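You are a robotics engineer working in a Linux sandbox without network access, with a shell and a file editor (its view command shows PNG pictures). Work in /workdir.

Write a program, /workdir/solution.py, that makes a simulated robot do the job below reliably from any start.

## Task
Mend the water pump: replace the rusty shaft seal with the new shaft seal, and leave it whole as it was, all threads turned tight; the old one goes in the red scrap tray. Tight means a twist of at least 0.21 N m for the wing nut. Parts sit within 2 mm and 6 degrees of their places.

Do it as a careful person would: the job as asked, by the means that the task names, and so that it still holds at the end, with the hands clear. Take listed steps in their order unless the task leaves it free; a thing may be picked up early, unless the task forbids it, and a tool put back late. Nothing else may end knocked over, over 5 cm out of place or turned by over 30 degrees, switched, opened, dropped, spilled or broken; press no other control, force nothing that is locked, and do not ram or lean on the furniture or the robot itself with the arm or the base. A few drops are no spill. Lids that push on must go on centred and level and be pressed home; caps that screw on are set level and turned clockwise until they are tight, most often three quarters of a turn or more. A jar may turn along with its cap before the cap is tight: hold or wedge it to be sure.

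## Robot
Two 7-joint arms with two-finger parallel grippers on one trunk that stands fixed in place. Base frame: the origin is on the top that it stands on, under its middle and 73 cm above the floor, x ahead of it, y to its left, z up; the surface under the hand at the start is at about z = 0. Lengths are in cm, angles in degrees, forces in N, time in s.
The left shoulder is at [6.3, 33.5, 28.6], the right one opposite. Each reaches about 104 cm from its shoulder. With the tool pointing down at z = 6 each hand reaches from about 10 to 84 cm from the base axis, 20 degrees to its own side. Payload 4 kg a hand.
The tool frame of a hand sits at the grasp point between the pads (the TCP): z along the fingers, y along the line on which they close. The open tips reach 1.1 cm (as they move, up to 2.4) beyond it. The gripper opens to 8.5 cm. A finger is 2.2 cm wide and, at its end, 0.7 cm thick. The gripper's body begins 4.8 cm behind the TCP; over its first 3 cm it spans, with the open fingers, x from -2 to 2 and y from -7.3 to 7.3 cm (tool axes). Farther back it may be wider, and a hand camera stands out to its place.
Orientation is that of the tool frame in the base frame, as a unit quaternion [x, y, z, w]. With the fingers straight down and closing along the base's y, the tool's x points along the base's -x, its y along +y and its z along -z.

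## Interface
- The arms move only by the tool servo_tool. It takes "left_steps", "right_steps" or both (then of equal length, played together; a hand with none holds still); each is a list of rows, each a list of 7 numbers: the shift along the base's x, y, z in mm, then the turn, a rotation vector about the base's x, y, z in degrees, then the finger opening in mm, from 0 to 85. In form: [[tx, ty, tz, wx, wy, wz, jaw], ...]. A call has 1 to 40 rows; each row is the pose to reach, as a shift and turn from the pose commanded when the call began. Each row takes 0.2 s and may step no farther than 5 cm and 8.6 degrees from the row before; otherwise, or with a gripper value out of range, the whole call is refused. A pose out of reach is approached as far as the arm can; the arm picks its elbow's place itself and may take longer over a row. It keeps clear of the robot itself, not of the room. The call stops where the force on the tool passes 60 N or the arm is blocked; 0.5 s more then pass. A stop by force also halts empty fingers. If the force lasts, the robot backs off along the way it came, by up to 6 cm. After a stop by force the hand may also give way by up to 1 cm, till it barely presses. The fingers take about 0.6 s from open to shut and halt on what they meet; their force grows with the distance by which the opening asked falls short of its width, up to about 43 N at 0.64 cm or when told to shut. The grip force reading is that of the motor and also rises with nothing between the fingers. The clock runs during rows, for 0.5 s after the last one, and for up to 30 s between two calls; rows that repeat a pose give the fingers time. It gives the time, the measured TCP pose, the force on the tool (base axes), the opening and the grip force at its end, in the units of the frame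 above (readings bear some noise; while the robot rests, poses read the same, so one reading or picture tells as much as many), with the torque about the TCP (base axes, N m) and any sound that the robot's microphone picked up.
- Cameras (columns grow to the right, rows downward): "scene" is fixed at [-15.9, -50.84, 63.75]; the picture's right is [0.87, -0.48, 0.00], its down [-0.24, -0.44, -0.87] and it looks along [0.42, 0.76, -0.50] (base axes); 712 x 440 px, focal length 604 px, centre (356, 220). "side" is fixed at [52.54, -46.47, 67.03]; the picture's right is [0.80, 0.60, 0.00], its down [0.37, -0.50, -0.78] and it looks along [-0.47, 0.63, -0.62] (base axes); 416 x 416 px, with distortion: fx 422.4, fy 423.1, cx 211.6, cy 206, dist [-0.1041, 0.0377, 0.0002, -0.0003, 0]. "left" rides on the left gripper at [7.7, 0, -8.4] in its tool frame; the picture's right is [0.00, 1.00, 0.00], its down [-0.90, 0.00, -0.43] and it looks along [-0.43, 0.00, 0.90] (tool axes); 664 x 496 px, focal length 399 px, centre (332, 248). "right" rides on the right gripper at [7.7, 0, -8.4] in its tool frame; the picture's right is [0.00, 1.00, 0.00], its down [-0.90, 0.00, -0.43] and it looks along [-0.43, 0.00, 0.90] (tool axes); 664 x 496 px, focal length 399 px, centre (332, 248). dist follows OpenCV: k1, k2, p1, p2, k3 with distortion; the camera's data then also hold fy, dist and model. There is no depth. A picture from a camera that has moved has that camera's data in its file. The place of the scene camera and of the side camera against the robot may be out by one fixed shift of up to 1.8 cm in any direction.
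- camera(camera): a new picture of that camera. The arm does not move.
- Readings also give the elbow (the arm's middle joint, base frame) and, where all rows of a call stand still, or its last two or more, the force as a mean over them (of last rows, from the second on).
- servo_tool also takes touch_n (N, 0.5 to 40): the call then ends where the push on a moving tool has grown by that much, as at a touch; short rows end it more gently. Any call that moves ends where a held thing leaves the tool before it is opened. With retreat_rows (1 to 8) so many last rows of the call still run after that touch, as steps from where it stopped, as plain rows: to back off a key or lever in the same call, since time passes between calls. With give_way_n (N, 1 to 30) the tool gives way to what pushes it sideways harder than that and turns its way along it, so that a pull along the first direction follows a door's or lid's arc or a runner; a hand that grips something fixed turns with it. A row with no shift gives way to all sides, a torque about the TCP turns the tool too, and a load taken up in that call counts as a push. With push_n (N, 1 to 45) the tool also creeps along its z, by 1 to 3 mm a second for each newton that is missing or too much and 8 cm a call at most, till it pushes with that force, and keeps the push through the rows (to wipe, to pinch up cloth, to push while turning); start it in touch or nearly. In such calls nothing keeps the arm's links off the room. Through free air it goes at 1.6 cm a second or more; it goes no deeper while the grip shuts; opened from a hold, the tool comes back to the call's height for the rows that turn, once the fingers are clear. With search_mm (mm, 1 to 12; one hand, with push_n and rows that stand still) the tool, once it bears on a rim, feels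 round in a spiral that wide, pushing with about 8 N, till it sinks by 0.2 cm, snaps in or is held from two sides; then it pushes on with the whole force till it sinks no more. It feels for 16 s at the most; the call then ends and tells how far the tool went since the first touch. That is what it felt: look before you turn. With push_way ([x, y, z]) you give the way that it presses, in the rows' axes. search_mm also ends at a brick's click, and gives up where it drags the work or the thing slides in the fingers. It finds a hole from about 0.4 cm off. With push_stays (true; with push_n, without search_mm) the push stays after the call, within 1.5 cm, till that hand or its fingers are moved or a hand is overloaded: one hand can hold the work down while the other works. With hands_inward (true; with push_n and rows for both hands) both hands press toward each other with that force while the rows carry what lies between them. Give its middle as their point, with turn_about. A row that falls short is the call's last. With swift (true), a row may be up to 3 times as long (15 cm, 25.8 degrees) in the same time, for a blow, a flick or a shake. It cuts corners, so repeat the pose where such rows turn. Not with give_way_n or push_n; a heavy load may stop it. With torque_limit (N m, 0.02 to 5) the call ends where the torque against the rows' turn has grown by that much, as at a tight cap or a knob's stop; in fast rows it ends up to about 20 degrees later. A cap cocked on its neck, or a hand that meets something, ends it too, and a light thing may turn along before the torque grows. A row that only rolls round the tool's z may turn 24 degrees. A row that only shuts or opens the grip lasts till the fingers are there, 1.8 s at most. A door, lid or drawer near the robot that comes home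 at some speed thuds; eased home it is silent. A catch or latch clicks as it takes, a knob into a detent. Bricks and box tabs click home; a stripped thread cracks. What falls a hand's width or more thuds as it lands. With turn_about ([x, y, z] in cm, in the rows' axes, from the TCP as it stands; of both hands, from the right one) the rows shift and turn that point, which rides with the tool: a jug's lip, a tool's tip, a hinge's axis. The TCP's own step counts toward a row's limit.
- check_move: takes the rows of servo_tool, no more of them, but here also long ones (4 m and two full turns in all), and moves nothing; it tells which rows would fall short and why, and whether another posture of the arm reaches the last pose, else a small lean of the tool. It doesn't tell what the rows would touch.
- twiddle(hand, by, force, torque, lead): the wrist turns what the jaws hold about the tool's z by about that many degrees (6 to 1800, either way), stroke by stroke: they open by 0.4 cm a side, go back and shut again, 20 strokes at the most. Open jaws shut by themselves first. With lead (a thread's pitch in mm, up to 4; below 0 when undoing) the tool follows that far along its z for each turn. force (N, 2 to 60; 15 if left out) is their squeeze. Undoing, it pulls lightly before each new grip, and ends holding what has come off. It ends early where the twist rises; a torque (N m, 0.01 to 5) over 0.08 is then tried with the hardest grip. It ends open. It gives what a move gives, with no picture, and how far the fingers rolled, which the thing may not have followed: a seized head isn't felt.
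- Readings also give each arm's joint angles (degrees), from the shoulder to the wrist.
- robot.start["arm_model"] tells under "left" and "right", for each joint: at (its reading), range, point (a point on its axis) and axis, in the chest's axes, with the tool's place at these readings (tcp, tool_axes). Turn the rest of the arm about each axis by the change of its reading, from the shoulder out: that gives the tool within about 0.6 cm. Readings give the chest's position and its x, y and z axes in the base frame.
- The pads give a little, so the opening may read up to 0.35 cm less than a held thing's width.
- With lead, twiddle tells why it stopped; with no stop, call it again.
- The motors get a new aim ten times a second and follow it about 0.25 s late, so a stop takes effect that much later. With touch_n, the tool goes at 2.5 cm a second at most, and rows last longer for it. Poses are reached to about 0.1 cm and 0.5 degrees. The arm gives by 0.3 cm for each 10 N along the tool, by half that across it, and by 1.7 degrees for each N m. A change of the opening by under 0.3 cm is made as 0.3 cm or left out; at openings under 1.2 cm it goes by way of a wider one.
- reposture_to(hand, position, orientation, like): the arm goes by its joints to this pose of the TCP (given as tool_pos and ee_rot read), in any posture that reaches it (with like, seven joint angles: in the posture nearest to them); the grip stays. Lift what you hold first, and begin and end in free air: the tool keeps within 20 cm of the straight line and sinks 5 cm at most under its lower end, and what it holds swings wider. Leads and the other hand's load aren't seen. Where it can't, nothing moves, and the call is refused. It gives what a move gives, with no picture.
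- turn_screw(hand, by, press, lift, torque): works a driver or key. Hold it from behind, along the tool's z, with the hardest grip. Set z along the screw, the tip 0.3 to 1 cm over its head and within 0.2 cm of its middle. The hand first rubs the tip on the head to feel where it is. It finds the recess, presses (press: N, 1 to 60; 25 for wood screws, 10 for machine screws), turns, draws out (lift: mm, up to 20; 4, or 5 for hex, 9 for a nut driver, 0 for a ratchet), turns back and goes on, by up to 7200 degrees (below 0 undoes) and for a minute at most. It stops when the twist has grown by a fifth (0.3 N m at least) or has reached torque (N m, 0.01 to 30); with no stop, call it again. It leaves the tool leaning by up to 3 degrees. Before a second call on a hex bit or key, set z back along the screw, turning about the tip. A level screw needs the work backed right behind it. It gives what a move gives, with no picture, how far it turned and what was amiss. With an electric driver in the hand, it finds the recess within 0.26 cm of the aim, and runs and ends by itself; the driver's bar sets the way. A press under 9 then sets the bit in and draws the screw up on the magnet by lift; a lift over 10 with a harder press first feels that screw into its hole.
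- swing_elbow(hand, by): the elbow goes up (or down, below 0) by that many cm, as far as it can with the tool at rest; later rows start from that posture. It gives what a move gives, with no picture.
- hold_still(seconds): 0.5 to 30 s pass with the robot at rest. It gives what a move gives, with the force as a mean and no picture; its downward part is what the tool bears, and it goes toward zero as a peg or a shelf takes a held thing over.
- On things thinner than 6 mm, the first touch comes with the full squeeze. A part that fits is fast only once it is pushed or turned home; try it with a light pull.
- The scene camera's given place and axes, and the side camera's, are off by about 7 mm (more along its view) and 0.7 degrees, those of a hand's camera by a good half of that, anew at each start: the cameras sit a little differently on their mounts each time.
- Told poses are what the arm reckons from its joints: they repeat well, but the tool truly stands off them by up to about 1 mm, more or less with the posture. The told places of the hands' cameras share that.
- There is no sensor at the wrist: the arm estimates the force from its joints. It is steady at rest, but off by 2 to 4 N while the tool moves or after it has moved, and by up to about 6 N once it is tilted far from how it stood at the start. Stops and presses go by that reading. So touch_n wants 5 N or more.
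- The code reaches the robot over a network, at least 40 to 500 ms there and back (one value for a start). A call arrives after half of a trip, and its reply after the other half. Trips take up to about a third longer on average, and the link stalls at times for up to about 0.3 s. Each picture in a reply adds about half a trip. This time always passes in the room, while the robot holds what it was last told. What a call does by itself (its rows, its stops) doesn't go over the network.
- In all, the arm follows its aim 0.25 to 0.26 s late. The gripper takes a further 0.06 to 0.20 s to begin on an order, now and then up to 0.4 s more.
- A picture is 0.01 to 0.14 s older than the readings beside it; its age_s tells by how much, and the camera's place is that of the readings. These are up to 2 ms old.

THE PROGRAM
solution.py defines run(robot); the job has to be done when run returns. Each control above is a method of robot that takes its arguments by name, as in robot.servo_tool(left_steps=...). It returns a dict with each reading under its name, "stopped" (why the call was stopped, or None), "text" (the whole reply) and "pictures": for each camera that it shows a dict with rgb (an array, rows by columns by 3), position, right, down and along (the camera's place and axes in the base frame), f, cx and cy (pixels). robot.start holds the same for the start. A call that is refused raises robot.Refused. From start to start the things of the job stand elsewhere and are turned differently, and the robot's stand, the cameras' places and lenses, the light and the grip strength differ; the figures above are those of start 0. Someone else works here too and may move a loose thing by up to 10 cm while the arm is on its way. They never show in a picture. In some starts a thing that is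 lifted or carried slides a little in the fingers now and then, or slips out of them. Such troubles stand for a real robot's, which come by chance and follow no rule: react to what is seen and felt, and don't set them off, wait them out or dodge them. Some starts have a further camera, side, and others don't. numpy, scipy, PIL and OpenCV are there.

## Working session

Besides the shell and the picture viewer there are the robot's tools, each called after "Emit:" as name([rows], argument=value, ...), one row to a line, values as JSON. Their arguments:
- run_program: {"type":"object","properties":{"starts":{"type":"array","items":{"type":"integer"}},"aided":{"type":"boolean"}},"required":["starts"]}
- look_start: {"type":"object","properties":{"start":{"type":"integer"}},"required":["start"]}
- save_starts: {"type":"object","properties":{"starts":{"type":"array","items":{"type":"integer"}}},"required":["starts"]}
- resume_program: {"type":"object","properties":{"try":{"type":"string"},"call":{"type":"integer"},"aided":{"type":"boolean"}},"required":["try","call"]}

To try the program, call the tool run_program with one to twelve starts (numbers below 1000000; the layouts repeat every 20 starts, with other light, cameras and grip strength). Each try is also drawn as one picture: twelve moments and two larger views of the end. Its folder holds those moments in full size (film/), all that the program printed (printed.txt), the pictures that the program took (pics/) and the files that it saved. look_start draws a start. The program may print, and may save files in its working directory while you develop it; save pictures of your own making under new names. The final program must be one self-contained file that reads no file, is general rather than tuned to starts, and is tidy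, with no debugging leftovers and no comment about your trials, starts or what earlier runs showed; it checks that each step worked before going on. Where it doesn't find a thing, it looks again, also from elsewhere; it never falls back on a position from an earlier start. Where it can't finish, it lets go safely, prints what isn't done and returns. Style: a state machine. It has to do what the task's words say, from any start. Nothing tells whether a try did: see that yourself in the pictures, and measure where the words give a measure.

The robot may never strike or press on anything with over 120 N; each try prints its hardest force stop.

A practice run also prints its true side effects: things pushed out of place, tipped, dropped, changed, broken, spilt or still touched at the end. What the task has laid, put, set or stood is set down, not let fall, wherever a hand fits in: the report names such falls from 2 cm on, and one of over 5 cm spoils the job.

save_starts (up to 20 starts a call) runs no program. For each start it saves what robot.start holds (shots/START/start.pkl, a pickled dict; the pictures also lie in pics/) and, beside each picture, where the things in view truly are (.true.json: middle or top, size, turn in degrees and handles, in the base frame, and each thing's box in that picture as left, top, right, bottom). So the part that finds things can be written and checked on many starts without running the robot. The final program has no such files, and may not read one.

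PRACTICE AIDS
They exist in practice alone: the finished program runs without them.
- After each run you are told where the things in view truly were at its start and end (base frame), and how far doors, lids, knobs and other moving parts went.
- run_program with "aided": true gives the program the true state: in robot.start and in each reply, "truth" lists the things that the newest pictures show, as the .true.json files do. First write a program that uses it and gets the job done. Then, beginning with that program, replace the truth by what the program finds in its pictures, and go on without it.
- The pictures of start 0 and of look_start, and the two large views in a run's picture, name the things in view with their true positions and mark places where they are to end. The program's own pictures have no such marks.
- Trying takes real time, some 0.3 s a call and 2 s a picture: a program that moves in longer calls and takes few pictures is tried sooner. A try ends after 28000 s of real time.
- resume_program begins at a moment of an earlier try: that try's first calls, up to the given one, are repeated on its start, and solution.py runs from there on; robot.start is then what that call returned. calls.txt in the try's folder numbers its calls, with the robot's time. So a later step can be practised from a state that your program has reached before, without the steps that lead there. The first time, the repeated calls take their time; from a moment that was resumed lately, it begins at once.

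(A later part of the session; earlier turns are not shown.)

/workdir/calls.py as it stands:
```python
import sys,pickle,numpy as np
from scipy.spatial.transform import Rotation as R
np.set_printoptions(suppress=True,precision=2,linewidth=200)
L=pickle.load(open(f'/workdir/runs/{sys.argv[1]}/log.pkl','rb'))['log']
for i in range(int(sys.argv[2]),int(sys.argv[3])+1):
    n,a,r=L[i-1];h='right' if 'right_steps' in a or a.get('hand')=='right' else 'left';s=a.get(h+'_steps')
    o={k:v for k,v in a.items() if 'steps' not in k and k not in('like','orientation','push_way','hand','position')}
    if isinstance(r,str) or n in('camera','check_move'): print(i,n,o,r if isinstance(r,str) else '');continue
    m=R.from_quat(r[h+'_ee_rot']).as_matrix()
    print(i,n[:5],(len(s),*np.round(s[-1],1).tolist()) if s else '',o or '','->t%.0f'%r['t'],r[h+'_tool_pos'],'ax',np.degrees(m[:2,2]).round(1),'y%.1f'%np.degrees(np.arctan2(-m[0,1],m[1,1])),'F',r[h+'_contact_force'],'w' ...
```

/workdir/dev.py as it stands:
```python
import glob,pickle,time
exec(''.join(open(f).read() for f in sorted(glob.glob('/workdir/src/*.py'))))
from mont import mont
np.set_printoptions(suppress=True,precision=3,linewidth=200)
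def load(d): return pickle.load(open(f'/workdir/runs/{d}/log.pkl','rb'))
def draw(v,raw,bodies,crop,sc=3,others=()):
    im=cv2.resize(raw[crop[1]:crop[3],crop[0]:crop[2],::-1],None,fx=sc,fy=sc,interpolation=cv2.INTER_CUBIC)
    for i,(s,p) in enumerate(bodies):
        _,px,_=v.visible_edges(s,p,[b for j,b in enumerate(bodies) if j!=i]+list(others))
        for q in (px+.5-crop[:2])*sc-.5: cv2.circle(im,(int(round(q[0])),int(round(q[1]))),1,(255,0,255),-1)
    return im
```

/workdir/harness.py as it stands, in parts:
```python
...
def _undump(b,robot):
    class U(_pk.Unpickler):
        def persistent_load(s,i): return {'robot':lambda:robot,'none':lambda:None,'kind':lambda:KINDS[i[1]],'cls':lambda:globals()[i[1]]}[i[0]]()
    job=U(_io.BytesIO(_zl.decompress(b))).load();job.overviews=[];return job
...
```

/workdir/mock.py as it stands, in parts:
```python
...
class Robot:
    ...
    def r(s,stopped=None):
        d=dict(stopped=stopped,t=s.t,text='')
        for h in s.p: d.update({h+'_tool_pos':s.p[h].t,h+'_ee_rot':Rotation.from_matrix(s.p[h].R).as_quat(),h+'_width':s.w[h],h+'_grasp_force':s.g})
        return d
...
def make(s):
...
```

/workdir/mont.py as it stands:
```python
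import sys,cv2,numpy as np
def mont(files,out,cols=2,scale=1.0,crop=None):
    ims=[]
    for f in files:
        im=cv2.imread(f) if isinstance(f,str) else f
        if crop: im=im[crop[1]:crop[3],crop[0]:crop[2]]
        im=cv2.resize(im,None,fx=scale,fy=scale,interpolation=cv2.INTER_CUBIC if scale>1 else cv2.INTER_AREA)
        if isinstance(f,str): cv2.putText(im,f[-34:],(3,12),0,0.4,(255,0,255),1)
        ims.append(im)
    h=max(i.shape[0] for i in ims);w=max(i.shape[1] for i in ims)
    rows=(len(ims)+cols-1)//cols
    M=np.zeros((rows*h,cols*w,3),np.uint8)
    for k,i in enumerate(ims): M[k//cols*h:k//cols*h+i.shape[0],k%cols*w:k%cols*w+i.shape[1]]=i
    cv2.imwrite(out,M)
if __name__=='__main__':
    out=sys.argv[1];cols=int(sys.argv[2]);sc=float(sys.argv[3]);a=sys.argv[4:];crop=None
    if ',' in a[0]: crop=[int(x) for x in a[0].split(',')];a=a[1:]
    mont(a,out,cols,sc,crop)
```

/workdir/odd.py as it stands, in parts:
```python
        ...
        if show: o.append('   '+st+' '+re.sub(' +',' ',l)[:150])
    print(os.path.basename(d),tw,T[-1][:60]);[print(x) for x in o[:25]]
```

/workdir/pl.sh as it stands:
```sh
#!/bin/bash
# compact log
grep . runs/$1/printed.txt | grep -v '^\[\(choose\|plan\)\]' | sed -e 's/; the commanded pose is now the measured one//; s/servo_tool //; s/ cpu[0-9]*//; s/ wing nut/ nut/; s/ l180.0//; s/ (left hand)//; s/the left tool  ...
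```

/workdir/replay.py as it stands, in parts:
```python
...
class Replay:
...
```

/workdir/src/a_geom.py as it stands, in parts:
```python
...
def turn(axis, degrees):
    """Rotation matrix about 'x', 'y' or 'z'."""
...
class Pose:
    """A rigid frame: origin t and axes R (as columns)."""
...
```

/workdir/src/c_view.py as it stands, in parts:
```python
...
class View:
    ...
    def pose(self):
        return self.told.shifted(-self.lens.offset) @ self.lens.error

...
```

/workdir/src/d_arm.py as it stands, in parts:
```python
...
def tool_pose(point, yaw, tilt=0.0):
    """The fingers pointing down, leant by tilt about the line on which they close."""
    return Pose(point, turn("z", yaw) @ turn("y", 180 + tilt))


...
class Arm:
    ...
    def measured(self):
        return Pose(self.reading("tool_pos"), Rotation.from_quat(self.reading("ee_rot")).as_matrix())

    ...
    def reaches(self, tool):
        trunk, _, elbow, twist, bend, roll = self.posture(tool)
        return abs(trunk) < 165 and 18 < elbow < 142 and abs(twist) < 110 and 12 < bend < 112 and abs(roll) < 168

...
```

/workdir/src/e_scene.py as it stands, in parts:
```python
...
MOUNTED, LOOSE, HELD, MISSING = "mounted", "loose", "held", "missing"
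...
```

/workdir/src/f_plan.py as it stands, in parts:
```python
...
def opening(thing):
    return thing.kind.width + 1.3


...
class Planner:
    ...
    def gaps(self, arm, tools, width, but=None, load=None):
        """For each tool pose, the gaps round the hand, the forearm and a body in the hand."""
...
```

Emit:
run_program(starts=[22,33,55,76,98,101,127,1004,5005,20011,300009,777777])

```text
start 22: the program ran to its end; ended at 1057 s after 462 calls; force stops 0; side effects: none; picture: runs/018_start22/film.png
truly, at the start (base frame, cm): new shaft seal middle [12.9, -2.7, 0.8], turned 51.0 degrees; brass impeller middle [29.0, -12.0, 13.2], turned -90.0 degrees; pump cover middle [27.8, -12.0, 13.4], turned -90.0 degrees; wing nut middle [29.0, -6.4, 15.0], turned -90.0 degrees; wing nut middle [29.0, -17.6, 15.0], turned -90.0 degrees; red scrap tray top [32.6, 18.6, 0.4], turned -82.0 degrees; leaflet middle [54.3, -14.1, 13.3], turned -88.0 degrees
truly, at the end (base frame, cm): new shaft seal middle [29.0, -12.0, 11.5], turned 97.0 degrees; brass impeller middle [29.0, -12.0, 13.2], turned -88.0 degrees; pump cover middle [27.8, -12.0, 13.4], turned -90.0 degrees; wing nut middle [29.0, -6.4, 15.0], turned 78.0 degrees; wing nut middle [29.0, -17.6, 15.0], turned -108.0 degrees; rusty shaft seal middle [32.6, 18.4, 1.2], turned -53.0 degrees; red scrap tray top [32.6, 18.6, 0.4], turned -82.0 degrees; leaflet middle [54.3, -14.1, 13.3], turned -88.0 degrees; red scrap tray middle [32.6, 18.6, 1.5], turned -82.0 degrees
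4 left 0 g14.0 0.6 [-3.2, -2.4, -0.2]
   drive -4 left 0 g14.5 0.52 [-2.7, -2.9, 0.0]
   pic52 inspect second wing nut (29.08 -6.38 13.99 y-12.4 l0.0) s0.67 
The second wing nut took a twist of 0.38 N m.
[choose] #460 t1049 cpu62 left second wing nut pump (29.08 -6.37 21.71 y49.6 l180.0) w4.55
[withdraw] #460 t1049 cpu62 left second wing nut pump (29.08 -6.37 21.71 y49.6 l180.0) w4.55
[report] #462 t1057 cpu62 left second wing nut pump (29.08 -6.37 32.00 y49.6 l180.0) w4.55
The pump is mended.

start 33: the program ran to its end; ended at 1062 s after 453 calls; force stops 0; side effects: none; picture: runs/018_start33/film.png
truly, at the start (base frame, cm): new shaft seal middle [25.2, -25.6, 0.8], turned 52.0 degrees; pump cover middle [22.8, -12.0, 13.4], turned -90.0 degrees; wing nut middle [24.0, -6.4, 15.0], turned -90.0 degrees; wing nut middle [24.0, -17.6, 15.0], turned -90.0 degrees; red scrap tray top [20.8, 6.7, 0.4], turned 83.0 degrees; leaflet middle [50.7, -20.5, 13.3], turned -76.0 degrees
truly, at the end (base frame, cm): new shaft seal middle [24.0, -12.0, 11.5], turned 55.0 degrees; brass impeller middle [24.0, -12.0, 13.2], turned -88.0 degrees; pump cover middle [22.8, -12.0, 13.4], turned -90.0 degrees; wing nut middle [24.0, -6.4, 15.0], turned -105.0 degrees; wing nut middle [24.0, -17.6, 15.0], turned 70.0 degrees; rusty shaft seal middle [20.6, 6.7, 1.2], turned -68.0 degrees; red scrap tray top [20.8, 6.7, 0.4], turned 83.0 degrees; red scrap tray middle [20.8, 6.7, 1.5], turned 83.0 degrees; leaflet middle [50.7, -20.5, 13.3], turned -76.0 degrees
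4 left 0 g13.0 0.47 [2.1, -1.2, 0.8]
   drive -4 left 0 g14.8 0.48 [-0.7, -2.0, -0.8]
   pic51 inspect second wing nut (24.08 -6.44 14.09 y164.8 l0.0) s0.62 
The second wing nut took a twist of 0.37 N m.
[choose] #451 t1053 cpu63 left second wing nut pump (24.11 -6.43 21.66 y47.7 l180.0) w4.49
[withdraw] #451 t1053 cpu63 left second wing nut pump (24.11 -6.43 21.66 y47.7 l180.0) w4.49
[report] #453 t1062 cpu63 left second wing nut pump (24.11 -6.43 32.00 y47.7 l180.0) w4.49
The pump is mended.

start 55: the program ran to its end; ended at 1059 s after 465 calls; force stops 0; side effects: none; picture: runs/018_start55/film.png
truly, at the start (base frame, cm): new shaft seal middle [29.5, -29.5, 0.8], turned -38.0 degrees; brass impeller middle [29.0, -17.0, 13.2], turned -90.0 degrees; pump cover middle [27.8, -17.0, 13.4], turned -90.0 degrees; wing nut middle [29.0, -11.4, 15.0], turned -90.0 degrees; wing nut middle [29.0, -22.6, 15.0], turned -90.0 degrees; red scrap tray top [23.3, 8.6, 0.4], turned -69.0 degrees; leaflet middle [53.8, -7.4, 13.3], turned -97.0 degrees
truly, at the end (base frame, cm): new shaft seal middle [29.0, -17.0, 11.5], turned -43.0 degrees; brass impeller middle [29.0, -17.0, 13.2], turned -88.0 degrees; pump cover middle [27.8, -17.0, 13.4], turned -90.0 degrees; wing nut middle [29.0, -11.4, 15.0], turned 76.0 degrees; wing nut middle [29.0, -22.6, 15.0], turned 71.0 degrees; rusty shaft seal middle [23.4, 8.7, 1.2], turned -80.0 degrees; red scrap tray top [23.4, 8.7, 0.4], turned -69.0 degrees; leaflet middle [53.8, -7.4, 13.3], turned -97.0 degrees; red scrap tray middle [23.4, 8.7, 1.5], turned -69.0 degrees
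ft 0 g13.6 0.55 [-2.2, 2.0, -1.4]
   drive -4 left 0 g14.9 0.47 [-3.1, 2.3, -0.6]
   pic51 inspect second wing nut (29.01 -11.45 14.07 y166.4 l0.0) s0.64 
The second wing nut took a twist of 0.44 N m.
[choose] #463 t1050 cpu64 left second wing nut pump (29.00 -11.45 21.67 y46.6 l180.0) w4.52
[withdraw] #463 t1050 cpu64 left second wing nut pump (29.00 -11.45 21.67 y46.6 l180.0) w4.52
[report] #465 t1059 cpu64 left second wing nut pump (29.00 -11.45 32.00 y46.6 l180.0) w4.52
The pump is mended.

start 76: the program ran to its end; ended at 1033 s after 461 calls; force stops 0; side effects: none; picture: runs/018_start76/film.png
truly, at the start (base frame, cm): new shaft seal middle [37.9, -6.4, 0.8], turned -130.0 degrees; brass impeller middle [29.0, -12.0, 13.2], turned -90.0 degrees; pump cover middle [27.8, -12.0, 13.4], turned -90.0 degrees; wing nut middle [29.0, -6.4, 15.0], turned -90.0 degrees; wing nut middle [29.0, -17.6, 15.0], turned -90.0 degrees; red scrap tray top [30.3, 10.4, 0.4], turned -68.0 degrees; red scrap tray middle [30.3, 10.4, 1.5], turned -68.0 degrees; leaflet middle [56.9, -18.5, 13.3], turned -96.0 degrees
truly, at the end (base frame, cm): new shaft seal middle [29.0, -12.0, 11.5], turned -87.0 degrees; brass impeller middle [29.0, -12.0, 13.2], turned -88.0 degrees; pump cover middle [27.8, -11.9, 13.4], turned -90.0 degrees; wing nut middle [29.0, -6.4, 15.0], turned 79.0 degrees; wing nut middle [29.0, -17.6, 15.0], turned -107.0 degrees; rusty shaft seal middle [30.5, 10.3, 1.2], turned -78.0 degrees; red scrap tray top [30.5, 10.4, 0.4], turned -68.0 degrees; red scrap tray middle [30.5, 10.4, 1.5], turned -68.0 degrees; leaflet middle [56.9, -18.5, 13.3], turned -96.0 degrees
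left -0 g14.3 0.37 [-0.9, -1.3, -0.9]
   drive -4 left 0 g15.7 0.52 [-1.4, -0.5, 0.2]
   pic51 inspect second wing nut (28.99 -6.35 14.02 y169.1 l0.0) s0.66 
The second wing nut took a twist of 0.54 N m.
[choose] #459 t1023 cpu64 left second wing nut pump (28.99 -6.35 21.67 y49.5 l180.0) w4.52
[withdraw] #459 t1023 cpu64 left second wing nut pump (28.99 -6.35 21.67 y49.5 l180.0) w4.52
[report] #461 t1033 cpu64 left second wing nut pump (28.99 -6.35 32.00 y49.5 l180.0) w4.52
The pump is mended.

start 98: the program ran to its end; ended at 1014 s after 456 calls; force stops 0; side effects: none; picture: runs/018_start98/film.png
truly, at the start (base frame, cm): new shaft seal middle [18.2, -6.4, 0.8], turned -144.0 degrees; brass impeller middle [29.0, -17.0, 13.2], turned -90.0 degrees; pump cover middle [27.8, -17.0, 13.4], turned -90.0 degrees; wing nut middle [29.0, -11.4, 15.0], turned -90.0 degrees; wing nut middle [29.0, -22.6, 15.0], turned -90.0 degrees; red scrap tray top [27.0, 7.8, 0.4], turned -57.0 degrees; leaflet middle [59.0, -9.0, 13.3], turned -94.0 degrees
truly, at the end (base frame, cm): new shaft seal middle [29.0, -17.0, 11.5], turned -129.0 degrees; brass impeller middle [29.0, -17.0, 13.2], turned -88.0 degrees; pump cover middle [27.8, -17.0, 13.4], turned -90.0 degrees; wing nut middle [29.0, -11.4, 15.0], turned 75.0 degrees; wing nut middle [29.0, -22.6, 15.0], turned -109.0 degrees; rusty shaft seal middle [27.1, 7.5, 1.2], turned -68.0 degrees; red scrap tray top [27.0, 7.8, 0.4], turned -57.0 degrees; red scrap tray middle [27.0, 7.8, 1.5], turned -57.0 degrees; leaflet middle [59.0, -9.0, 13.3], turned -94.0 degrees
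ft -0 g13.5 0.63 [-2.6, -2.0, 1.2]
   drive -4 left 0 g15.1 0.6 [-0.7, -1.6, 2.9]
   pic51 inspect second wing nut (29.06 -11.37 14.01 y164.7 l0.0) s0.65 
The second wing nut took a twist of 0.39 N m.
[choose] #454 t1005 cpu67 left second wing nut pump (29.06 -11.37 21.73 y46.6 l180.0) w4.55
[withdraw] #454 t1005 cpu67 left second wing nut pump (29.06 -11.37 21.73 y46.6 l180.0) w4.55
[report] #456 t1014 cpu67 left second wing nut pump (29.06 -11.37 32.00 y46.6 l180.0) w4.55
The pump is mended.

start 101: the program ran to its end; ended at 1100 s after 462 calls; force stops 0; side effects: none; picture: runs/018_start101/film.png
truly, at the start (base frame, cm): new shaft seal middle [31.9, 9.5, 0.8], turned 110.0 degrees; brass impeller middle [24.0, -7.0, 13.2], turned -90.0 degrees; pump cover middle [22.8, -7.0, 13.4], turned -90.0 degrees; wing nut middle [24.0, -1.4, 15.0], turned -90.0 degrees; wing nut middle [24.0, -12.6, 15.0], turned -90.0 degrees; red scrap tray top [14.5, 11.7, 0.4], turned -68.0 degrees; leaflet middle [51.2, -13.9, 13.3], turned -84.0 degrees
truly, at the end (base frame, cm): new shaft seal middle [24.0, -7.0, 11.5], turned 78.0 degrees; brass impeller middle [24.0, -7.0, 13.2], turned -88.0 degrees; pump cover middle [22.8, -7.0, 13.4], turned -90.0 degrees; wing nut middle [24.0, -1.4, 15.0], turned -104.0 degrees; wing nut middle [24.0, -12.6, 15.0], turned -110.0 degrees; rusty shaft seal middle [14.6, 11.7, 1.2], turned -77.0 degrees; red scrap tray top [14.5, 11.7, 0.4], turned -68.0 degrees; red scrap tray middle [14.5, 11.7, 1.5], turned -68.0 degrees; leaflet middle [51.2, -13.9, 13.3], turned -84.0 degrees
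4 left 0 g14.4 0.22 [-1.4, 0.7, -1.5]
   drive -4 left 0 g15.2 0.53 [-1.2, 0.1, -1.5]
   pic53 inspect second wing nut (23.97 -1.36 14.06 y166.0 l0.0) s0.62 
The second wing nut took a twist of 0.51 N m.
[choose] #460 t1090 cpu67 left second wing nut pump (23.96 -1.35 21.69 y46.7 l180.0) w4.51
[withdraw] #460 t1090 cpu67 left second wing nut pump (23.96 -1.35 21.69 y46.7 l180.0) w4.51
[report] #462 t1100 cpu67 left second wing nut pump (23.96 -1.35 32.00 y46.7 l180.0) w4.51
The pump is mended.

start 127: the program ran to its end; ended at 1046 s after 462 calls; force stops 0; side effects: none; picture: runs/018_start127/film.png
truly, at the start (base frame, cm): new shaft seal middle [4.0, -16.1, 0.8], turned 170.0 degrees; pump cover middle [17.8, -17.0, 13.4], turned -90.0 degrees; wing nut middle [19.0, -11.4, 15.0], turned -90.0 degrees; wing nut middle [19.0, -22.6, 15.0], turned -90.0 degrees; red scrap tray top [14.3, 13.0, 0.4], turned -112.0 degrees; leaflet middle [45.6, -19.4, 13.3], turned -78.0 degrees
truly, at the end (base frame, cm): new shaft seal middle [19.0, -17.0, 11.5], turned -129.0 degrees; brass impeller middle [19.0, -17.0, 13.2], turned -88.0 degrees; pump cover middle [17.8, -17.0, 13.4], turned -90.0 degrees; wing nut middle [19.0, -11.4, 15.0], turned 62.0 degrees; wing nut middle [19.0, -22.6, 15.0], turned 56.0 degrees; rusty shaft seal middle [14.3, 12.8, 1.2], turned -82.0 degrees; red scrap tray top [14.3, 13.0, 0.4], turned -112.0 degrees; leaflet middle [45.6, -19.4, 13.3], turned -78.0 degrees; red scrap tray middle [14.3, 13.0, 1.5], turned -112.0 degrees
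eft 0 g13.4 0.25 [0.5, -2.6, 1.9]
   drive -4 left 0 g14.8 0.37 [-0.2, -1.7, 1.9]
   pic51 inspect second wing nut (19.09 -11.43 13.99 y152.4 l0.0) s0.65 
The second wing nut took a twist of 0.37 N m.
[choose] #460 t1037 cpu59 left second wing nut pump (19.05 -11.43 21.69 y31.6 l180.0) w4.48
[withdraw] #460 t1037 cpu59 left second wing nut pump (19.05 -11.43 21.69 y31.6 l180.0) w4.48
[report] #462 t1046 cpu59 left second wing nut pump (19.05 -11.43 32.00 y31.6 l180.0) w4.48
The pump is mended.

start 1004: the program ran to its end; ended at 995 s after 378 calls; force stops 0; side effects: none; picture: runs/018_start1004/film.png
truly, at the start (base frame, cm): new shaft seal middle [30.5, 4.0, 0.8], turned 51.0 degrees; pump cover middle [22.8, -7.0, 13.4], turned -90.0 degrees; wing nut middle [24.0, -1.4, 15.0], turned -90.0 degrees; wing nut middle [24.0, -12.6, 15.0], turned -90.0 degrees; red scrap tray top [15.0, 10.2, 0.4], turned -150.0 degrees; leaflet middle [49.4, -10.0, 13.3], turned -83.0 degrees; red scrap tray middle [15.0, 10.2, 1.5], turned -150.0 degrees
truly, at the end (base frame, cm): new shaft seal middle [24.0, -7.0, 11.5], turned 31.0 degrees; pump cover middle [22.8, -7.0, 13.4], turned -90.0 degrees; wing nut middle [24.0, -22.0, 1.0], turned 43.0 degrees; wing nut middle [18.3, -16.0, 0.7], turned -154.0 degrees; rusty shaft seal middle [15.2, 10.1, 1.2], turned -100.0 degrees; red scrap tray top [15.0, 10.2, 0.4], turned -150.0 degrees
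5 y134.0 l150.0) w4.51
[approach] #374 t990 cpu81 left first wing nut pump (-7.58 64.28 43.60 y-66.1 l180.0) w8.51
approach: there is no free way
[recover] #375 t991 cpu82 left first wing nut pump (-7.58 64.28 43.60 y-66.1 l180.0) w4.51
   pic60 review scrap tray loose -> missing (15.10 10.36 -0.00 y31.4 l0.0) s0.19 
   pic60 review rusty seal loose -> missing (15.24 10.14 0.40 y-0.0 l0.0) s0.01 
[choose] #378 t994 cpu82 left first wing nut pump (-7.58 64.28 43.60 y-66.1 l180.0) w4.51
dev stop

start 5005: the program ran to its end; ended at 985 s after 464 calls; force stops 0; side effects: none; picture: runs/018_start5005/film.png
truly, at the start (base frame, cm): new shaft seal middle [29.1, -1.1, 0.8], turned 105.0 degrees; pump cover middle [22.8, -12.0, 13.4], turned -90.0 degrees; wing nut middle [24.0, -6.4, 15.0], turned -90.0 degrees; wing nut middle [24.0, -17.6, 15.0], turned -90.0 degrees; red scrap tray top [18.0, 16.9, 0.4], turned -92.0 degrees; leaflet middle [49.3, -1.2, 13.3], turned -81.0 degrees
truly, at the end (base frame, cm): new shaft seal middle [24.0, -12.0, 11.5], turned 89.0 degrees; brass impeller middle [24.0, -12.0, 13.2], turned -88.0 degrees; pump cover middle [22.9, -12.0, 13.4], turned -90.0 degrees; wing nut middle [24.0, -6.4, 15.0], turned -103.0 degrees; wing nut middle [24.0, -17.6, 15.0], turned -112.0 degrees; rusty shaft seal middle [17.9, 14.3, 1.2], turned 177.0 degrees; red scrap tray top [18.0, 16.9, 0.4], turned -92.0 degrees; leaflet middle [49.3, -1.2, 13.3], turned -81.0 degrees; red scrap tray middle [18.0, 16.9, 1.5], turned -92.0 degrees
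rive -4 left 0 g14.1 0.53 [0.6, -0.1, 0.4]
   drive -4 left 0 g14.5 0.57 [0.2, 0.4, 0.9]
   pic52 inspect second wing nut (24.07 -6.39 14.03 y-13.3 l0.0) s0.58 
The second wing nut took a twist of 0.35 N m.
[choose] #462 t976 cpu61 left second wing nut pump (24.08 -6.39 21.69 y47.8 l180.0) w4.48
[withdraw] #462 t976 cpu61 left second wing nut pump (24.08 -6.39 21.69 y47.8 l180.0) w4.48
[report] #464 t985 cpu61 left second wing nut pump (24.08 -6.39 32.00 y47.8 l180.0) w4.48
The pump is mended.

start 20011: the program ran to its end; ended at 992 s after 455 calls; force stops 0; side effects: none; picture: runs/018_start20011/film.png
truly, at the start (base frame, cm): new shaft seal middle [27.2, -27.0, 0.8], turned 45.0 degrees; brass impeller middle [29.0, -12.0, 13.2], turned -90.0 degrees; pump cover middle [27.8, -12.0, 13.4], turned -90.0 degrees; wing nut middle [29.0, -6.4, 15.0], turned -90.0 degrees; wing nut middle [29.0, -17.6, 15.0], turned -90.0 degrees; red scrap tray top [16.6, 11.6, 0.4], turned -82.0 degrees; leaflet middle [56.8, -12.7, 13.3], turned -100.0 degrees
truly, at the end (base frame, cm): brass impeller middle [29.0, -12.0, 13.2], turned -88.0 degrees; pump cover middle [27.8, -12.0, 13.4], turned -90.0 degrees; wing nut middle [29.0, -6.4, 15.0], turned -101.0 degrees; wing nut middle [29.0, -17.6, 15.0], turned 71.0 degrees; rusty shaft seal middle [16.6, 11.3, 1.2], turned 168.0 degrees; red scrap tray top [16.6, 11.6, 0.4], turned -82.0 degrees; leaflet middle [56.8, -12.7, 13.3], turned -100.0 degrees; red scrap tray middle [16.6, 11.6, 1.5], turned -82.0 degrees
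 -4 left 0 g14.0 0.42 [-0.5, 0.4, -0.6]
   drive -4 left 0 g14.9 0.44 [-1.6, -0.4, -1.4]
   pic51 inspect second wing nut (29.01 -6.42 14.02 y168.4 l0.0) s0.66 
The second wing nut took a twist of 0.41 N m.
[choose] #453 t983 cpu63 left second wing nut pump (28.97 -6.42 21.69 y49.4 l180.0) w4.49
[withdraw] #453 t983 cpu63 left second wing nut pump (28.97 -6.42 21.69 y49.4 l180.0) w4.49
[report] #455 t992 cpu63 left second wing nut pump (28.97 -6.42 32.00 y49.4 l180.0) w4.49
The pump is mended.

start 300009: the program ran to its end; ended at 1042 s after 465 calls; force stops 0; side effects: none; picture: runs/018_start300009/film.png
truly, at the start (base frame, cm): new shaft seal middle [16.0, 10.6, 0.8], turned -54.0 degrees; brass impeller middle [29.0, -12.0, 13.2], turned -90.0 degrees; pump cover middle [27.8, -12.0, 13.4], turned -90.0 degrees; wing nut middle [29.0, -6.4, 15.0], turned -90.0 degrees; wing nut middle [29.0, -17.6, 15.0], turned -90.0 degrees; red scrap tray top [33.5, 8.7, 0.4], turned -54.0 degrees; leaflet middle [53.6, -13.0, 13.3], turned -89.0 degrees; red scrap tray middle [33.5, 8.7, 1.5], turned -54.0 degrees
truly, at the end (base frame, cm): new shaft seal middle [29.0, -12.0, 11.5], turned 48.0 degrees; brass impeller middle [29.0, -12.0, 13.2], turned -87.0 degrees; pump cover middle [27.8, -12.0, 13.4], turned -90.0 degrees; wing nut middle [29.0, -6.4, 15.0], turned 77.0 degrees; wing nut middle [29.0, -17.6, 15.0], turned 71.0 degrees; rusty shaft seal middle [33.4, 8.6, 1.2], turned -64.0 degrees; red scrap tray top [33.5, 8.7, 0.4], turned -54.0 degrees; leaflet middle [53.6, -13.0, 13.3], turned -89.0 degrees; red scrap tray middle [33.5, 8.7, 1.5], turned -54.0 degrees
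-4 left 0 g13.0 0.11 [-2.6, -1.1, 2.4]
   drive -4 left 0 g16.3 0.09 [-0.8, 0.5, 1.0]
   pic52 inspect second wing nut (29.04 -6.50 14.06 y166.5 l0.0) s0.68 
The second wing nut took a twist of 0.42 N m.
[choose] #463 t1032 cpu65 left second wing nut pump (29.08 -6.51 21.66 y45.4 l180.0) w4.49
[withdraw] #463 t1032 cpu65 left second wing nut pump (29.08 -6.51 21.66 y45.4 l180.0) w4.49
[report] #465 t1042 cpu65 left second wing nut pump (29.08 -6.51 32.00 y45.4 l180.0) w4.49
The pump is mended.

start 777777: the program ran to its end; ended at 242 s after 77 calls; force stops 0; side effects: none; picture: runs/018_start777777/film.png
truly, at the start (base frame, cm): new shaft seal middle [14.3, -14.8, 0.8], turned -79.0 degrees; brass impeller middle [29.0, -12.0, 13.2], turned -90.0 degrees; pump cover middle [27.8, -12.0, 13.4], turned -90.0 degrees; wing nut middle [29.0, -6.4, 15.0], turned -90.0 degrees; wing nut middle [29.0, -17.6, 15.0], turned -90.0 degrees; red scrap tray top [24.7, 9.4, 0.4], turned 128.0 degrees; leaflet middle [57.4, 0.8, 13.3], turned -90.0 degrees
truly, at the end (base frame, cm): new shaft seal middle [14.3, -14.8, 0.8], turned -79.0 degrees; pump cover middle [27.8, -12.0, 13.4], turned -90.0 degrees; wing nut middle [29.0, -6.4, 15.0], turned -90.0 degrees; wing nut middle [13.9, -5.8, 1.0], turned 131.0 degrees; red scrap tray top [24.7, 9.4, 0.4], turned 128.0 degrees; red scrap tray middle [24.7, 9.4, 1.5], turned 128.0 degrees
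0.0 l180.0) w3.12
[carry] #68 t208 cpu30 left first wing nut bench (14.00 -6.00 7.62 y40.0 l180.0) w3.12
Giving up: could not carry the first wing nut.
[let_go] #68 t208 cpu30 left first wing nut bench (14.00 -6.00 7.62 y40.0 l180.0) w3.12
   feel short 0.16 at z 2.66 [-0.7, -0.1, 0.6]
[report] #77 t242 cpu30 left first wing nut bench (14.00 -6.00 26.00 y40.0 l180.0) w5.64
Not done: the new seal is not on the pump; the first wing nut is not on the pump; the rusty seal is not in the scrap tray.
```

```bash
cd /workdir; sed -i 's/for x in o\[:25\]/for x in o[:int(os.environ.get("N",14))]/' odd.py; python3 odd.py '018_*' | uniq
```

```text
018_start22 [0.35, 0.38] The pump is mended.
018_start33 [0.44, 0.37] The pump is mended.
018_start55 [0.31, 0.44] The pump is mended.
   [mount]#200 feel short 3.64 at z 16.45 [-0.9, 2.4, 0.8]
   [mount]#200 >> #203 went: [0.02, 0.07, -3.13] | stopped in row 3 (left hand): it sank and bears again, or is held from two sides
   [mount]#257 feel short 1.39 at z 18.21 [-1.6, 0.4, 1.4]
   [mount]#257 >> #260 went: [-0.02, 0.02, -0.07] | stopped in row 3 (left hand): it sank and bears again, or is held from two sides
018_start76 [0.46, 0.54] The pump is mended.
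018_start98 [0.29, 0.39] The pump is mended.
   [carry]#354 pic44 hold True slid [-0.15 -0.12 0. ] [10.61 -1.91 -1.82] s0.79
018_start101 [0.61, 0.51] The pump is mended.
   [approach]#235 pic34 review first nut loose -> loose (28.83 -18.24 -0.00 y117.8 l0.0) s0.80
   [approach]#240 pic35 review first nut loose -> loose (31.13 -16.36 -0.00 y111.5 l0.0) s0.79
018_start127 [0.37, 0.37] The pump is mended.
   [mount]#195 feel short 3.55 at z 16.36 [0.2, -1.3, 0.2]
   [mount]#195 >> #198 went: [-0.04, 0.08, 0.02] | stopped in row 3 (left hand): it sank and bears again, or is held from two sides
   [mount]#362 feel short 1.49 at z 18.31 [-0.7, -0.6, 1.1]
   [mount]#362 >> #365 went: [-0.04, 0.05, -0.94] | stopped in row 3 (left hand): it sank and bears again, or is held from two sides
018_start1004 [] dev stop
   [carry]#62 >> #63 stopped in row 7 (left hand): the held thing left the tool
   [carry]#62 carry: the left arm was stopped
   [carry]#130 pic16 hold True slid [ 0.16 -0.01 0.55] [ 0.56 2.06 -0.27] s0.63
   [set_down]#134 feel short 1.01 at z 7.26 [-1.8, -1.9, -5.1]
   [mount]#189 feel short 3.60 at z 16.41 [-1.4, -1.8, -1.1]
   [mount]#189 >> #192 went: [-0.06, 0.03, 0.02] | stopped in row 3 (left hand): it sank and bears again, or is held from two sides
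   [search]#231 [search] #231 t619 cpu51 left first nut pump 
   [search]#231 pic39 review scrap tray loose -> loose (15.42 10.24 -0.01 y29.8 l0.3) s0.77
   [search]#231 pic39 review rusty seal loose -> loose (15.43 10.05 0.40 y-12.2 l0.0) s0.76
   [search]#231 pic45 review scrap tray loose -> loose (15.00 10.22 -0.01 y29.7 l0.3) s0.81
   [search]#231 pic45 review second nut loose -> missing (24.15 -21.98 -0.00 y118.4 l0.0) s0.00
   [search]#231 pic45 review rusty seal loose -> missing (15.43 10.05 0.40 y-12.2 l0.0) s0.00
   [search]#231 pic45 review first nut missing -> loose (24.08 -22.05 0.00 y119.7 l0.0) s0.72
   [search]#231 pic45 review rusty seal missing -> loose (15.20 10.01 0.40 y-0.0 l0.0) s0.79
018_start5005 [0.4, 0.35] The pump is mended.
   [mount]#366 feel short 1.49 at z 18.31 [0.8, 0.2, 2.1]
   [mount]#366 >> #369 went: [-0.08, 0.05, -0.95] | stopped in row 3 (left hand): it sank and bears again, or is held from two sides
018_start20011 [0.42, 0.41] The pump is mended.
   [approach]#55 pic8 review scrap tray loose -> loose (16.54 11.29 -0.00 y98.2 l0.0) s0.81
   [carry]#175 pic23 review scrap tray loose -> loose (16.55 11.60 -0.00 y97.8 l0.0) s0.74
018_start300009 [0.39, 0.42] The pump is mended.
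   [mount]#196 feel short 3.81 at z 16.80 [-1.4, 0.6, 2.1]
   [mount]#196 >> #199 went: [-0.03, 0.13, -1.18] | stopped in row 3 (left hand): it sank and bears again, or is held from two sides
   [carry]#200 pic27 hold True slid [-0.06 -0.01 0.11] [ 0.59 3.8 -0.18] s0.79
   [mount]#203 feel short 3.61 at z 16.65 [0.7, 1.0, 0.3]
   [mount]#203 >> #206 went: [-0.02, 0.08, 0.0] | stopped in row 3 (left hand): it sank and bears again, or is held from two sides
   [approach]#354 pic44 review rusty seal loose -> loose (33.45 8.35 0.40 y24.9 l0.1) s0.75
018_start777777 [] Not done: the new seal is not on the pump; the first wing nu
   [carry]#64 pic9 hold True slid [-0.07 0.07 -0.01] [-9.23 -1.13 1.09] s0.78
   [carry]#68 Giving up: could not carry the first nut.
   [let_go]#68 [let_go] #68 t208 cpu30 left first nut bench 
   [report]#77 Not done: the new seal is not on the pump; the first nut is not on the pump; the rusty seal is not in the scrap tray.
```

```bash
cd /workdir && ./pl.sh 018_start1004 130 | grep -v 'feel short 0\.\|inspect' | tail -n 48
```

```text
   pic31 hold True (23.94 -7.01 18.02 y-0.1 l0.3) slid [-0.05  0.01 -0.01] [-0.07  0.16 -0.06] s0.78 
[mount] #226 t608 left cover pump (24.00 -7.00 24.50 y179.8) w3.39
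[search] #231 t619 left first nut pump (24.08 -7.01 21.88 y179.7 l179.8) w4.76
   pic39 review scrap tray loose -> loose (15.42 10.24 -0.01 y29.8 l0.3) s0.77 
   pic39 review rusty seal loose -> loose (15.43 10.05 0.40 y-12.2 l0.0) s0.76 
   pic45 review scrap tray loose -> loose (15.00 10.22 -0.01 y29.7 l0.3) s0.81 
   pic45 review second nut loose -> missing (24.15 -21.98 -0.00 y118.4 l0.0) s0.00 
   pic45 review rusty seal loose -> missing (15.43 10.05 0.40 y-12.2 l0.0) s0.00 
   pic45 review first nut missing -> loose (24.08 -22.05 0.00 y119.7 l0.0) s0.72 
   pic45 review rusty seal missing -> loose (15.20 10.01 0.40 y-0.0 l0.0) s0.79 
   calibrated right (24.03 -7.03 0.00 y0.0 l0.0) [ 0.09 -0.03  0.17] [-0.17 -0.    0.05] leaflet (40.05 -10.98 0.00 y6.6 l0.0)
[approach] #286 t772 left first nut pump (-7.56 64.29 43.60 y-66.1) w8.51
approach: there is no free way
[recover] #287 t773 left first nut pump (-7.56 64.29 43.60 y-66.1) w4.51
   pic47 review scrap tray loose -> missing (15.03 10.22 -0.01 y29.8 l0.3) s0.17 
   pic47 review rusty seal loose -> missing (15.24 10.06 0.40 y-0.0 l0.0) s0.01 
[search] #290 t777 left scrap tray tray (-7.56 64.29 43.60 y-66.1) w4.51
   pic48 review scrap tray missing -> loose (15.21 10.21 -0.00 y27.1 l0.0) s0.76 
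   pic48 review rusty seal missing -> loose (15.26 10.12 0.40 y0.0 l0.0) s0.79 
[approach] #300 t814 right first nut bench (-12.95 -61.30 43.60 y55.7) w8.51
[take] #306 t830 right first nut bench (24.81 -23.34 7.65 y118.6 l135.0) w4.51
[carry] #310 t839 right first nut bench (24.81 -23.38 4.85 y120.2 l135.0) w3.19
   pic50 hold True (24.01 -22.02 4.96 y126.4 l0.5) slid [ 0.02 -0.01  0.  ] [-4.95 -0.05 -4.14] s0.74 
[set_down] #313 t842 right first nut bench (24.77 -23.34 7.65 y120.0 l135.0) w3.19
[approach] #318 t851 right first nut bench (24.59 -23.42 7.69 y113.6 l135.0) w4.56
[take] #322 t856 right first nut bench (24.58 -23.47 7.65 y113.0 l135.0) w4.56
[carry] #326 t865 right first nut bench (24.57 -23.49 4.85 y112.5 l135.0) w3.19
   pic53 hold True (23.98 -22.04 5.03 y113.4 l0.5) slid [-0.01  0.04  0.  ] [ 4.96 -0.02  4.46] s0.76 
[set_down] #329 t868 right first nut bench (24.77 -23.34 7.65 y120.0 l135.0) w3.19
[approach] #338 t893 left first nut pump (-7.58 64.28 43.60 y-66.1) w8.51
approach: there is no free way
[recover] #339 t894 left first nut pump (-7.58 64.28 43.60 y-66.1) w4.51
   pic55 review scrap tray loose -> missing (15.21 10.21 -0.00 y27.1 l0.0) s0.19 
   pic55 review rusty seal loose -> missing (15.26 10.12 0.40 y0.0 l0.0) s0.01 
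[search] #342 t898 left scrap tray tray (-7.58 64.28 43.60 y-66.1) w4.51
   pic56 review scrap tray missing -> loose (15.10 10.36 -0.00 y31.4 l0.0) s0.76 
   pic56 review rusty seal missing -> loose (15.24 10.14 0.40 y-0.0 l0.0) s0.79 
[approach] #352 t936 right first nut bench (-12.95 -61.30 43.60 y55.7) w4.51
[take] #358 t952 right first nut bench (24.57 -22.82 7.81 y126.0 l150.0) w4.51
[carry] #362 t961 right first nut bench (24.59 -22.82 5.01 y127.4 l150.0) w3.19
   pic58 hold True (24.01 -22.05 4.94 y146.1 l0.5) slid [0.01 0.01 0.  ] [-3.5  -0.02 -4.93] s0.71 
[set_down] #365 t964 right first nut bench (24.76 -22.64 7.81 y140.0 l150.0) w3.19
[approach] #374 t990 left first nut pump (-7.58 64.28 43.60 y-66.1) w8.51
approach: there is no free way
[recover] #375 t991 left first nut pump (-7.58 64.28 43.60 y-66.1) w4.51
   pic60 review scrap tray loose -> missing (15.10 10.36 -0.00 y31.4 l0.0) s0.19 
   pic60 review rusty seal loose -> missing (15.24 10.14 0.40 y-0.0 l0.0) s0.01 
dev stop
```

```bash
cd /workdir && python3 calls.py 018_start1004 60 68; python3 - <<'E'
import pickle
L=pickle.load(open('runs/018_start1004/log.pkl','rb'))['log']
for i in (62,63,64): print([l for l in L[i][2]['text'].split('\n') if not l.startswith(('left_','right_','chest'))], [k for k in L[i][2] if not k.startswith(('left','right'))])
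E
./pl.sh 018_start101 130 | grep -v 'feel short 0\.\|inspect' | grep -A9 '#235'; ls runs/018_start1004/pics/*.png | sed -n '14,15p;37,52p' | xargs -n1 basename | tr '\n' ' '; python3 mont.py /tmp/m.png 4 0.7 $(ls runs/018_start1004/pics/*.png | sed -n '14p;19p;38,43p')
```

```text
60 servo (2, 0.0, 0.0, 0.0, 0.0, 0.0, 0.0, 0.0)  ->t215 [23.99, -12.65, 17.28] ax [-0.1  0.1] y100.0 F [0.4, -1.5, -0.9] w 3.16 g 33.3 
61 servo (5, 0.0, 0.0, 16.6, 0.0, 0.0, 0.0, 0.0) {'touch_n': 15} ->t217 [23.97, -12.56, 18.92] ax [-0.1  0.1] y100.0 F [0.4, -1.3, -3.0] w 3.16 g 34.2 
62 servo (3, 0.0, 0.0, 22.0, 0.0, 0.0, 0.0, 0.0)  ->t218 [23.98, -12.6, 21.14] ax [-0.1  0.1] y100.0 F [-0.1, -2.0, -2.0] w 3.11 g 34.0 
63 servo (8, 0.2, -93.9, -105.0, 0.0, 0.0, 20.2, 0.0)  ->t221 [24.11, -20.16, 13.09] ax [ 0.1 -0.1] y115.6 F [-1.3, -1.3, -2.2] w 0.0 g 26.6 stopped in row 7 (left hand): the held t
64 servo (2, 0.0, 0.0, 0.0, 0.0, 0.0, 0.0, 0.0)  ->t222 [24.13, -20.15, 13.09] ax [ 0.  -0.2] y115.5 F [-0.8, -1.2, -1.8] w 0.0 g 27.4 
65 servo (2, 0.0, 0.0, 0.0, 0.0, 0.0, 0.0, 45.0)  ->t224 [24.13, -20.15, 13.08] ax [ 0.  -0.2] y115.6 F [-0.8, -1.2, -1.8] w 4.56 g 0.0 
66 servo (3, 0.0, 0.0, 50.0, 0.0, 0.0, 0.0, 45.0)  ->t225 [24.14, -20.15, 18.12] ax [ 0.  -0.2] y115.6 F [1.3, -1.8, -3.1] w 4.56 g 0.0 
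67 camera {'camera': 'left'} 
68 servo (2, 0.0, 0.0, 0.0, 0.0, 0.0, 0.0, 45.0)  ->t228 [24.14, -20.16, 18.06] ax [ 0.  -0.2] y115.6 F [1.2, -1.8, -3.1] w 4.56 g 0.1 
['t: 220.7', "left joints allow a turn about the tool's z of: [220.0, -200.0]", 'stopped in row 7 (left hand): the held thing left the tool; the commanded pose is now the measured one'] ['stopped', 'text', 't', 'chest position', 'chest axes', 'stopped in row 7 (left hand)', 'pictures']
['t: 221.9', "left joints allow a turn about the tool's z of: [220.0, -200.0]"] ['stopped', 'text', 't', 'chest position', 'chest axes', 'pictures']
['t: 223.6', "left joints allow a turn about the tool's z of: [220.0, -200.0]"] ['stopped', 'text', 't', 'chest position', 'chest axes', 'pictures']
[approach] #235 t610 left first nut pump (23.98 -6.96 21.90 y157.5 l179.8) w4.74
   pic34 review first nut loose -> loose (28.83 -18.24 -0.00 y117.8 l0.0) s0.80 
[approach] #240 t619 left first nut pump (23.98 -22.06 7.62 y117.1) w4.40
   pic35 review first nut loose -> loose (31.13 -16.36 -0.00 y111.5 l0.0) s0.79 
[approach] #244 t624 left first nut pump (29.05 -18.65 7.80 y117.8 l165.0) w4.40
[take] #248 t630 left first nut pump (31.13 -16.36 7.62 y111.5) w4.40
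[carry] #252 t638 left first nut pump (31.15 -16.35 4.82 y114.1) w3.15
   pic37 hold True (23.95 -12.51 17.97 y19.3 l0.1) slid [ 0.02 -0.01  0.  ] [ 0.   -0.03 -0.76] s0.77 
[mount] #256 t646 left first nut pump (23.96 -12.54 20.62 y18.7) w3.15
[start_thread] #261 t654 left first nut pump (23.99 -12.54 22.31 y18.0) w4.51
090_left.png 095_left.png 272_left.png 276_left.png 279_left.png 282_left.png 286_left.png 289_left.png 292_left.png 295_left.png 298_left.png 303_left.png 313_right.png 316_right.png 319_right.png 322_right.png 325_right.png 335_left.png 
```

View /tmp/m.png

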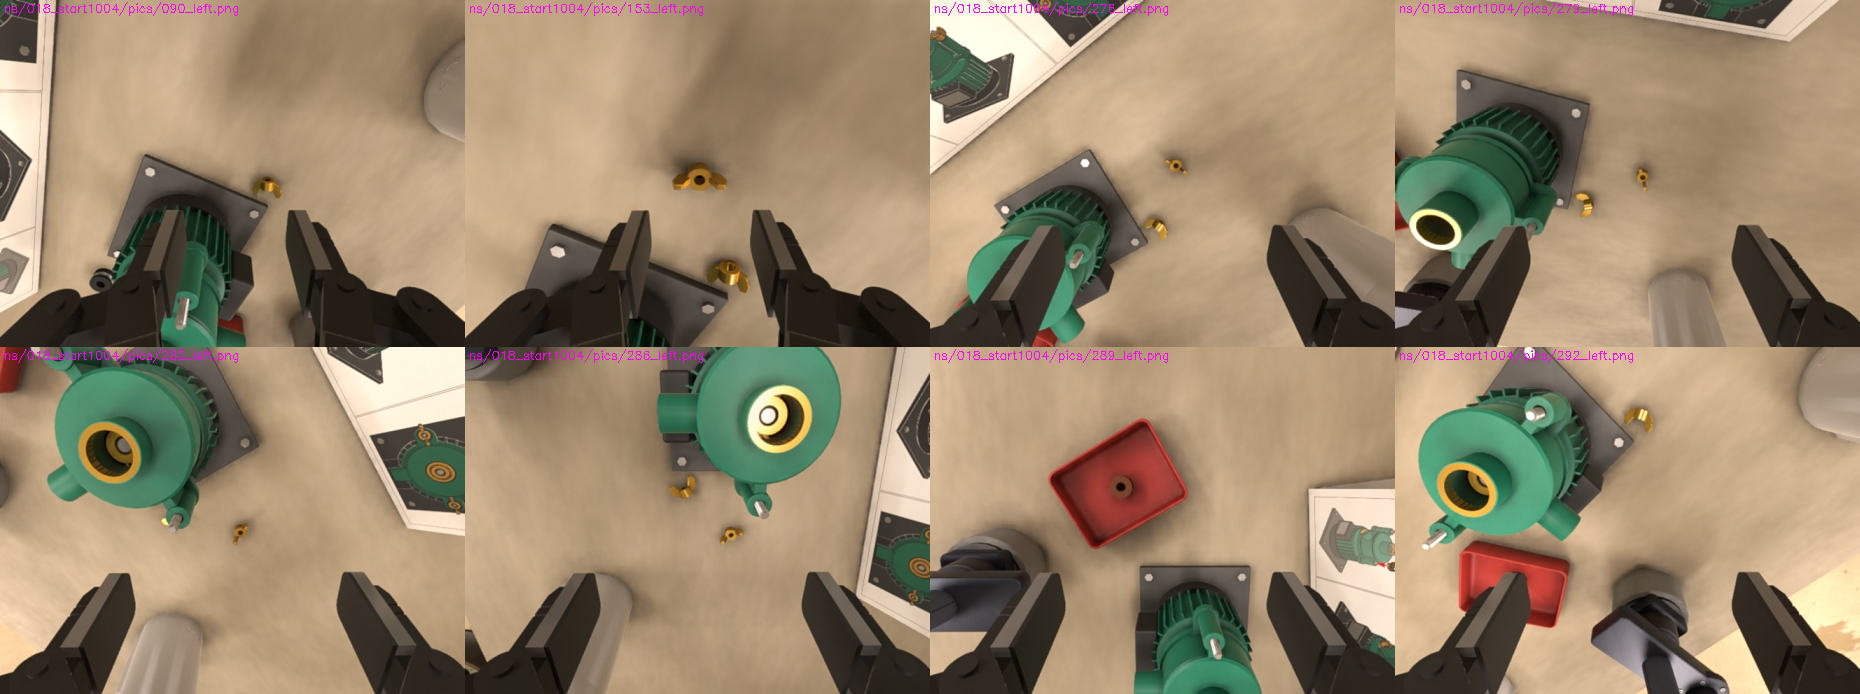

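```bash
cd /workdir && cat > t8.py <<'E'
from replay import *
import re
A=[]
for f in sorted(glob.glob('runs/01[78]_*')):
    d=f[5:];r=Replay(d)
    for n in map(int,re.findall(r'\[mount\] #(\d+)',open(f+'/printed.txt').read())):
        j=_undump(r.d['snaps'][n][2],None);t=(j.goal@j.grasp).t
        A.append(np.r_[[np.array(r.log[n+k][2]['left_tool_pos'][:2])-t[:2] for k in (0,1)]].ravel().tolist()+['search_mm' in r.log[n+2][1]]+list((j.arm.measured.t-j.arm.pose.t)[:2]))
A=np.array(A);print(len(A),A.mean(0).round(3).tolist(),A.std(0).round(3).tolist());print(A[A[:,4]>0].mean(0).round(3).tolist(),np.corrcoef(A[:,1],A[:,3])[0,1],np.corrcoef(A[:,0],A[:,2])[0,1])
E
python3 t8.py; cat > t5.py <<'E'
from mock import *
j=make(6);sc=j.scene;th=sc.new_seal;arm=j.arms[0]
for off in (0,1):
  if off:
    for t in (*sc.nuts,sc.cover,sc.impeller,sc.old_seal): t.state=MISSING
  for side in (0,5,-5,10,-10):
    o=[]
    for tilt in range(-20,21,5):
        for yaw in range(0,360,5):
            tool=Pose(th.middle,tool_pose((0,0,0),yaw,tilt).R@turn('x',side))@Pose((0,0,-1.9));tools=[tool@Pose((0,0,-h)) for h in (0,2.5,5)]
            if arm.reaches(tool):
                G=j.planner.gaps(arm,tools,opening(th),th).min(0);o.append((round(G[4:].min(),1),G[4:].argmin()+4,yaw,tilt))
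    print(off,side,'|'.join(' '.join(map(str,x)) for x in sorted(o)[::-1][:6]))
E
python3 t5.py
```

```text
115 [-0.007, 0.007, -0.004, -0.005, 0.13, -0.004, -0.0] [0.03, 0.025, 0.03, 0.027, 0.337, 0.027, 0.032]
[-0.007, -0.0, 0.013, -0.006, 1.0, -0.012, 0.003] 0.01052087596408382 0.20935002258401378
0 0 -0.9 33 200 0|-0.9 33 195 0|-0.9 21 190 0|-1.0 33 205 0|-1.2 22 125 -20|-1.2 21 305 20
0 5 -0.9 20 300 20|-1.1 31 210 0|-1.1 31 195 0|-1.1 29 190 0|-1.1 24 195 -5|-1.2 31 205 0
0 -5 -0.8 32 90 -5|-0.8 24 95 -5|-0.8 17 190 5|-0.9 23 120 -20|-1.0 30 195 5|-1.0 23 100 -5
0 10 -0.5 31 195 -5|-0.6 24 200 -5|-0.6 21 190 -5|-0.8 24 205 -5|-0.9 30 220 0|-0.9 29 185 -5
0 -10 -0.7 20 105 -20|-0.9 31 110 -20|-1.0 31 115 -15|-1.0 31 115 -20|-1.0 31 90 -15|-1.0 20 100 -20
1 0 -0.5 31 200 0|-0.7 31 205 0|-0.7 17 195 0|-0.8 31 210 0|-0.8 30 265 0|-0.8 30 260 0
1 5 -0.4 32 270 5|-0.5 32 265 5|-0.5 24 205 -5|-0.6 24 210 -5|-0.7 30 260 5|-0.7 21 200 -5
1 -5 -0.5 23 95 -5|-0.5 17 205 0|-0.6 30 210 0|-0.6 17 200 0|-0.7 30 195 5|-0.8 32 90 -5
1 10 -0.1 31 210 -5|-0.3 33 215 -5|-0.3 31 205 -5|-0.3 30 265 10|-0.4 32 270 10|-0.4 31 200 -5
1 -10 -0.5 23 120 -20|-0.5 23 115 -20|-0.5 20 110 -20|-0.5 20 105 -15|-0.7 23 110 -15|-0.7 20 105 -20
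```

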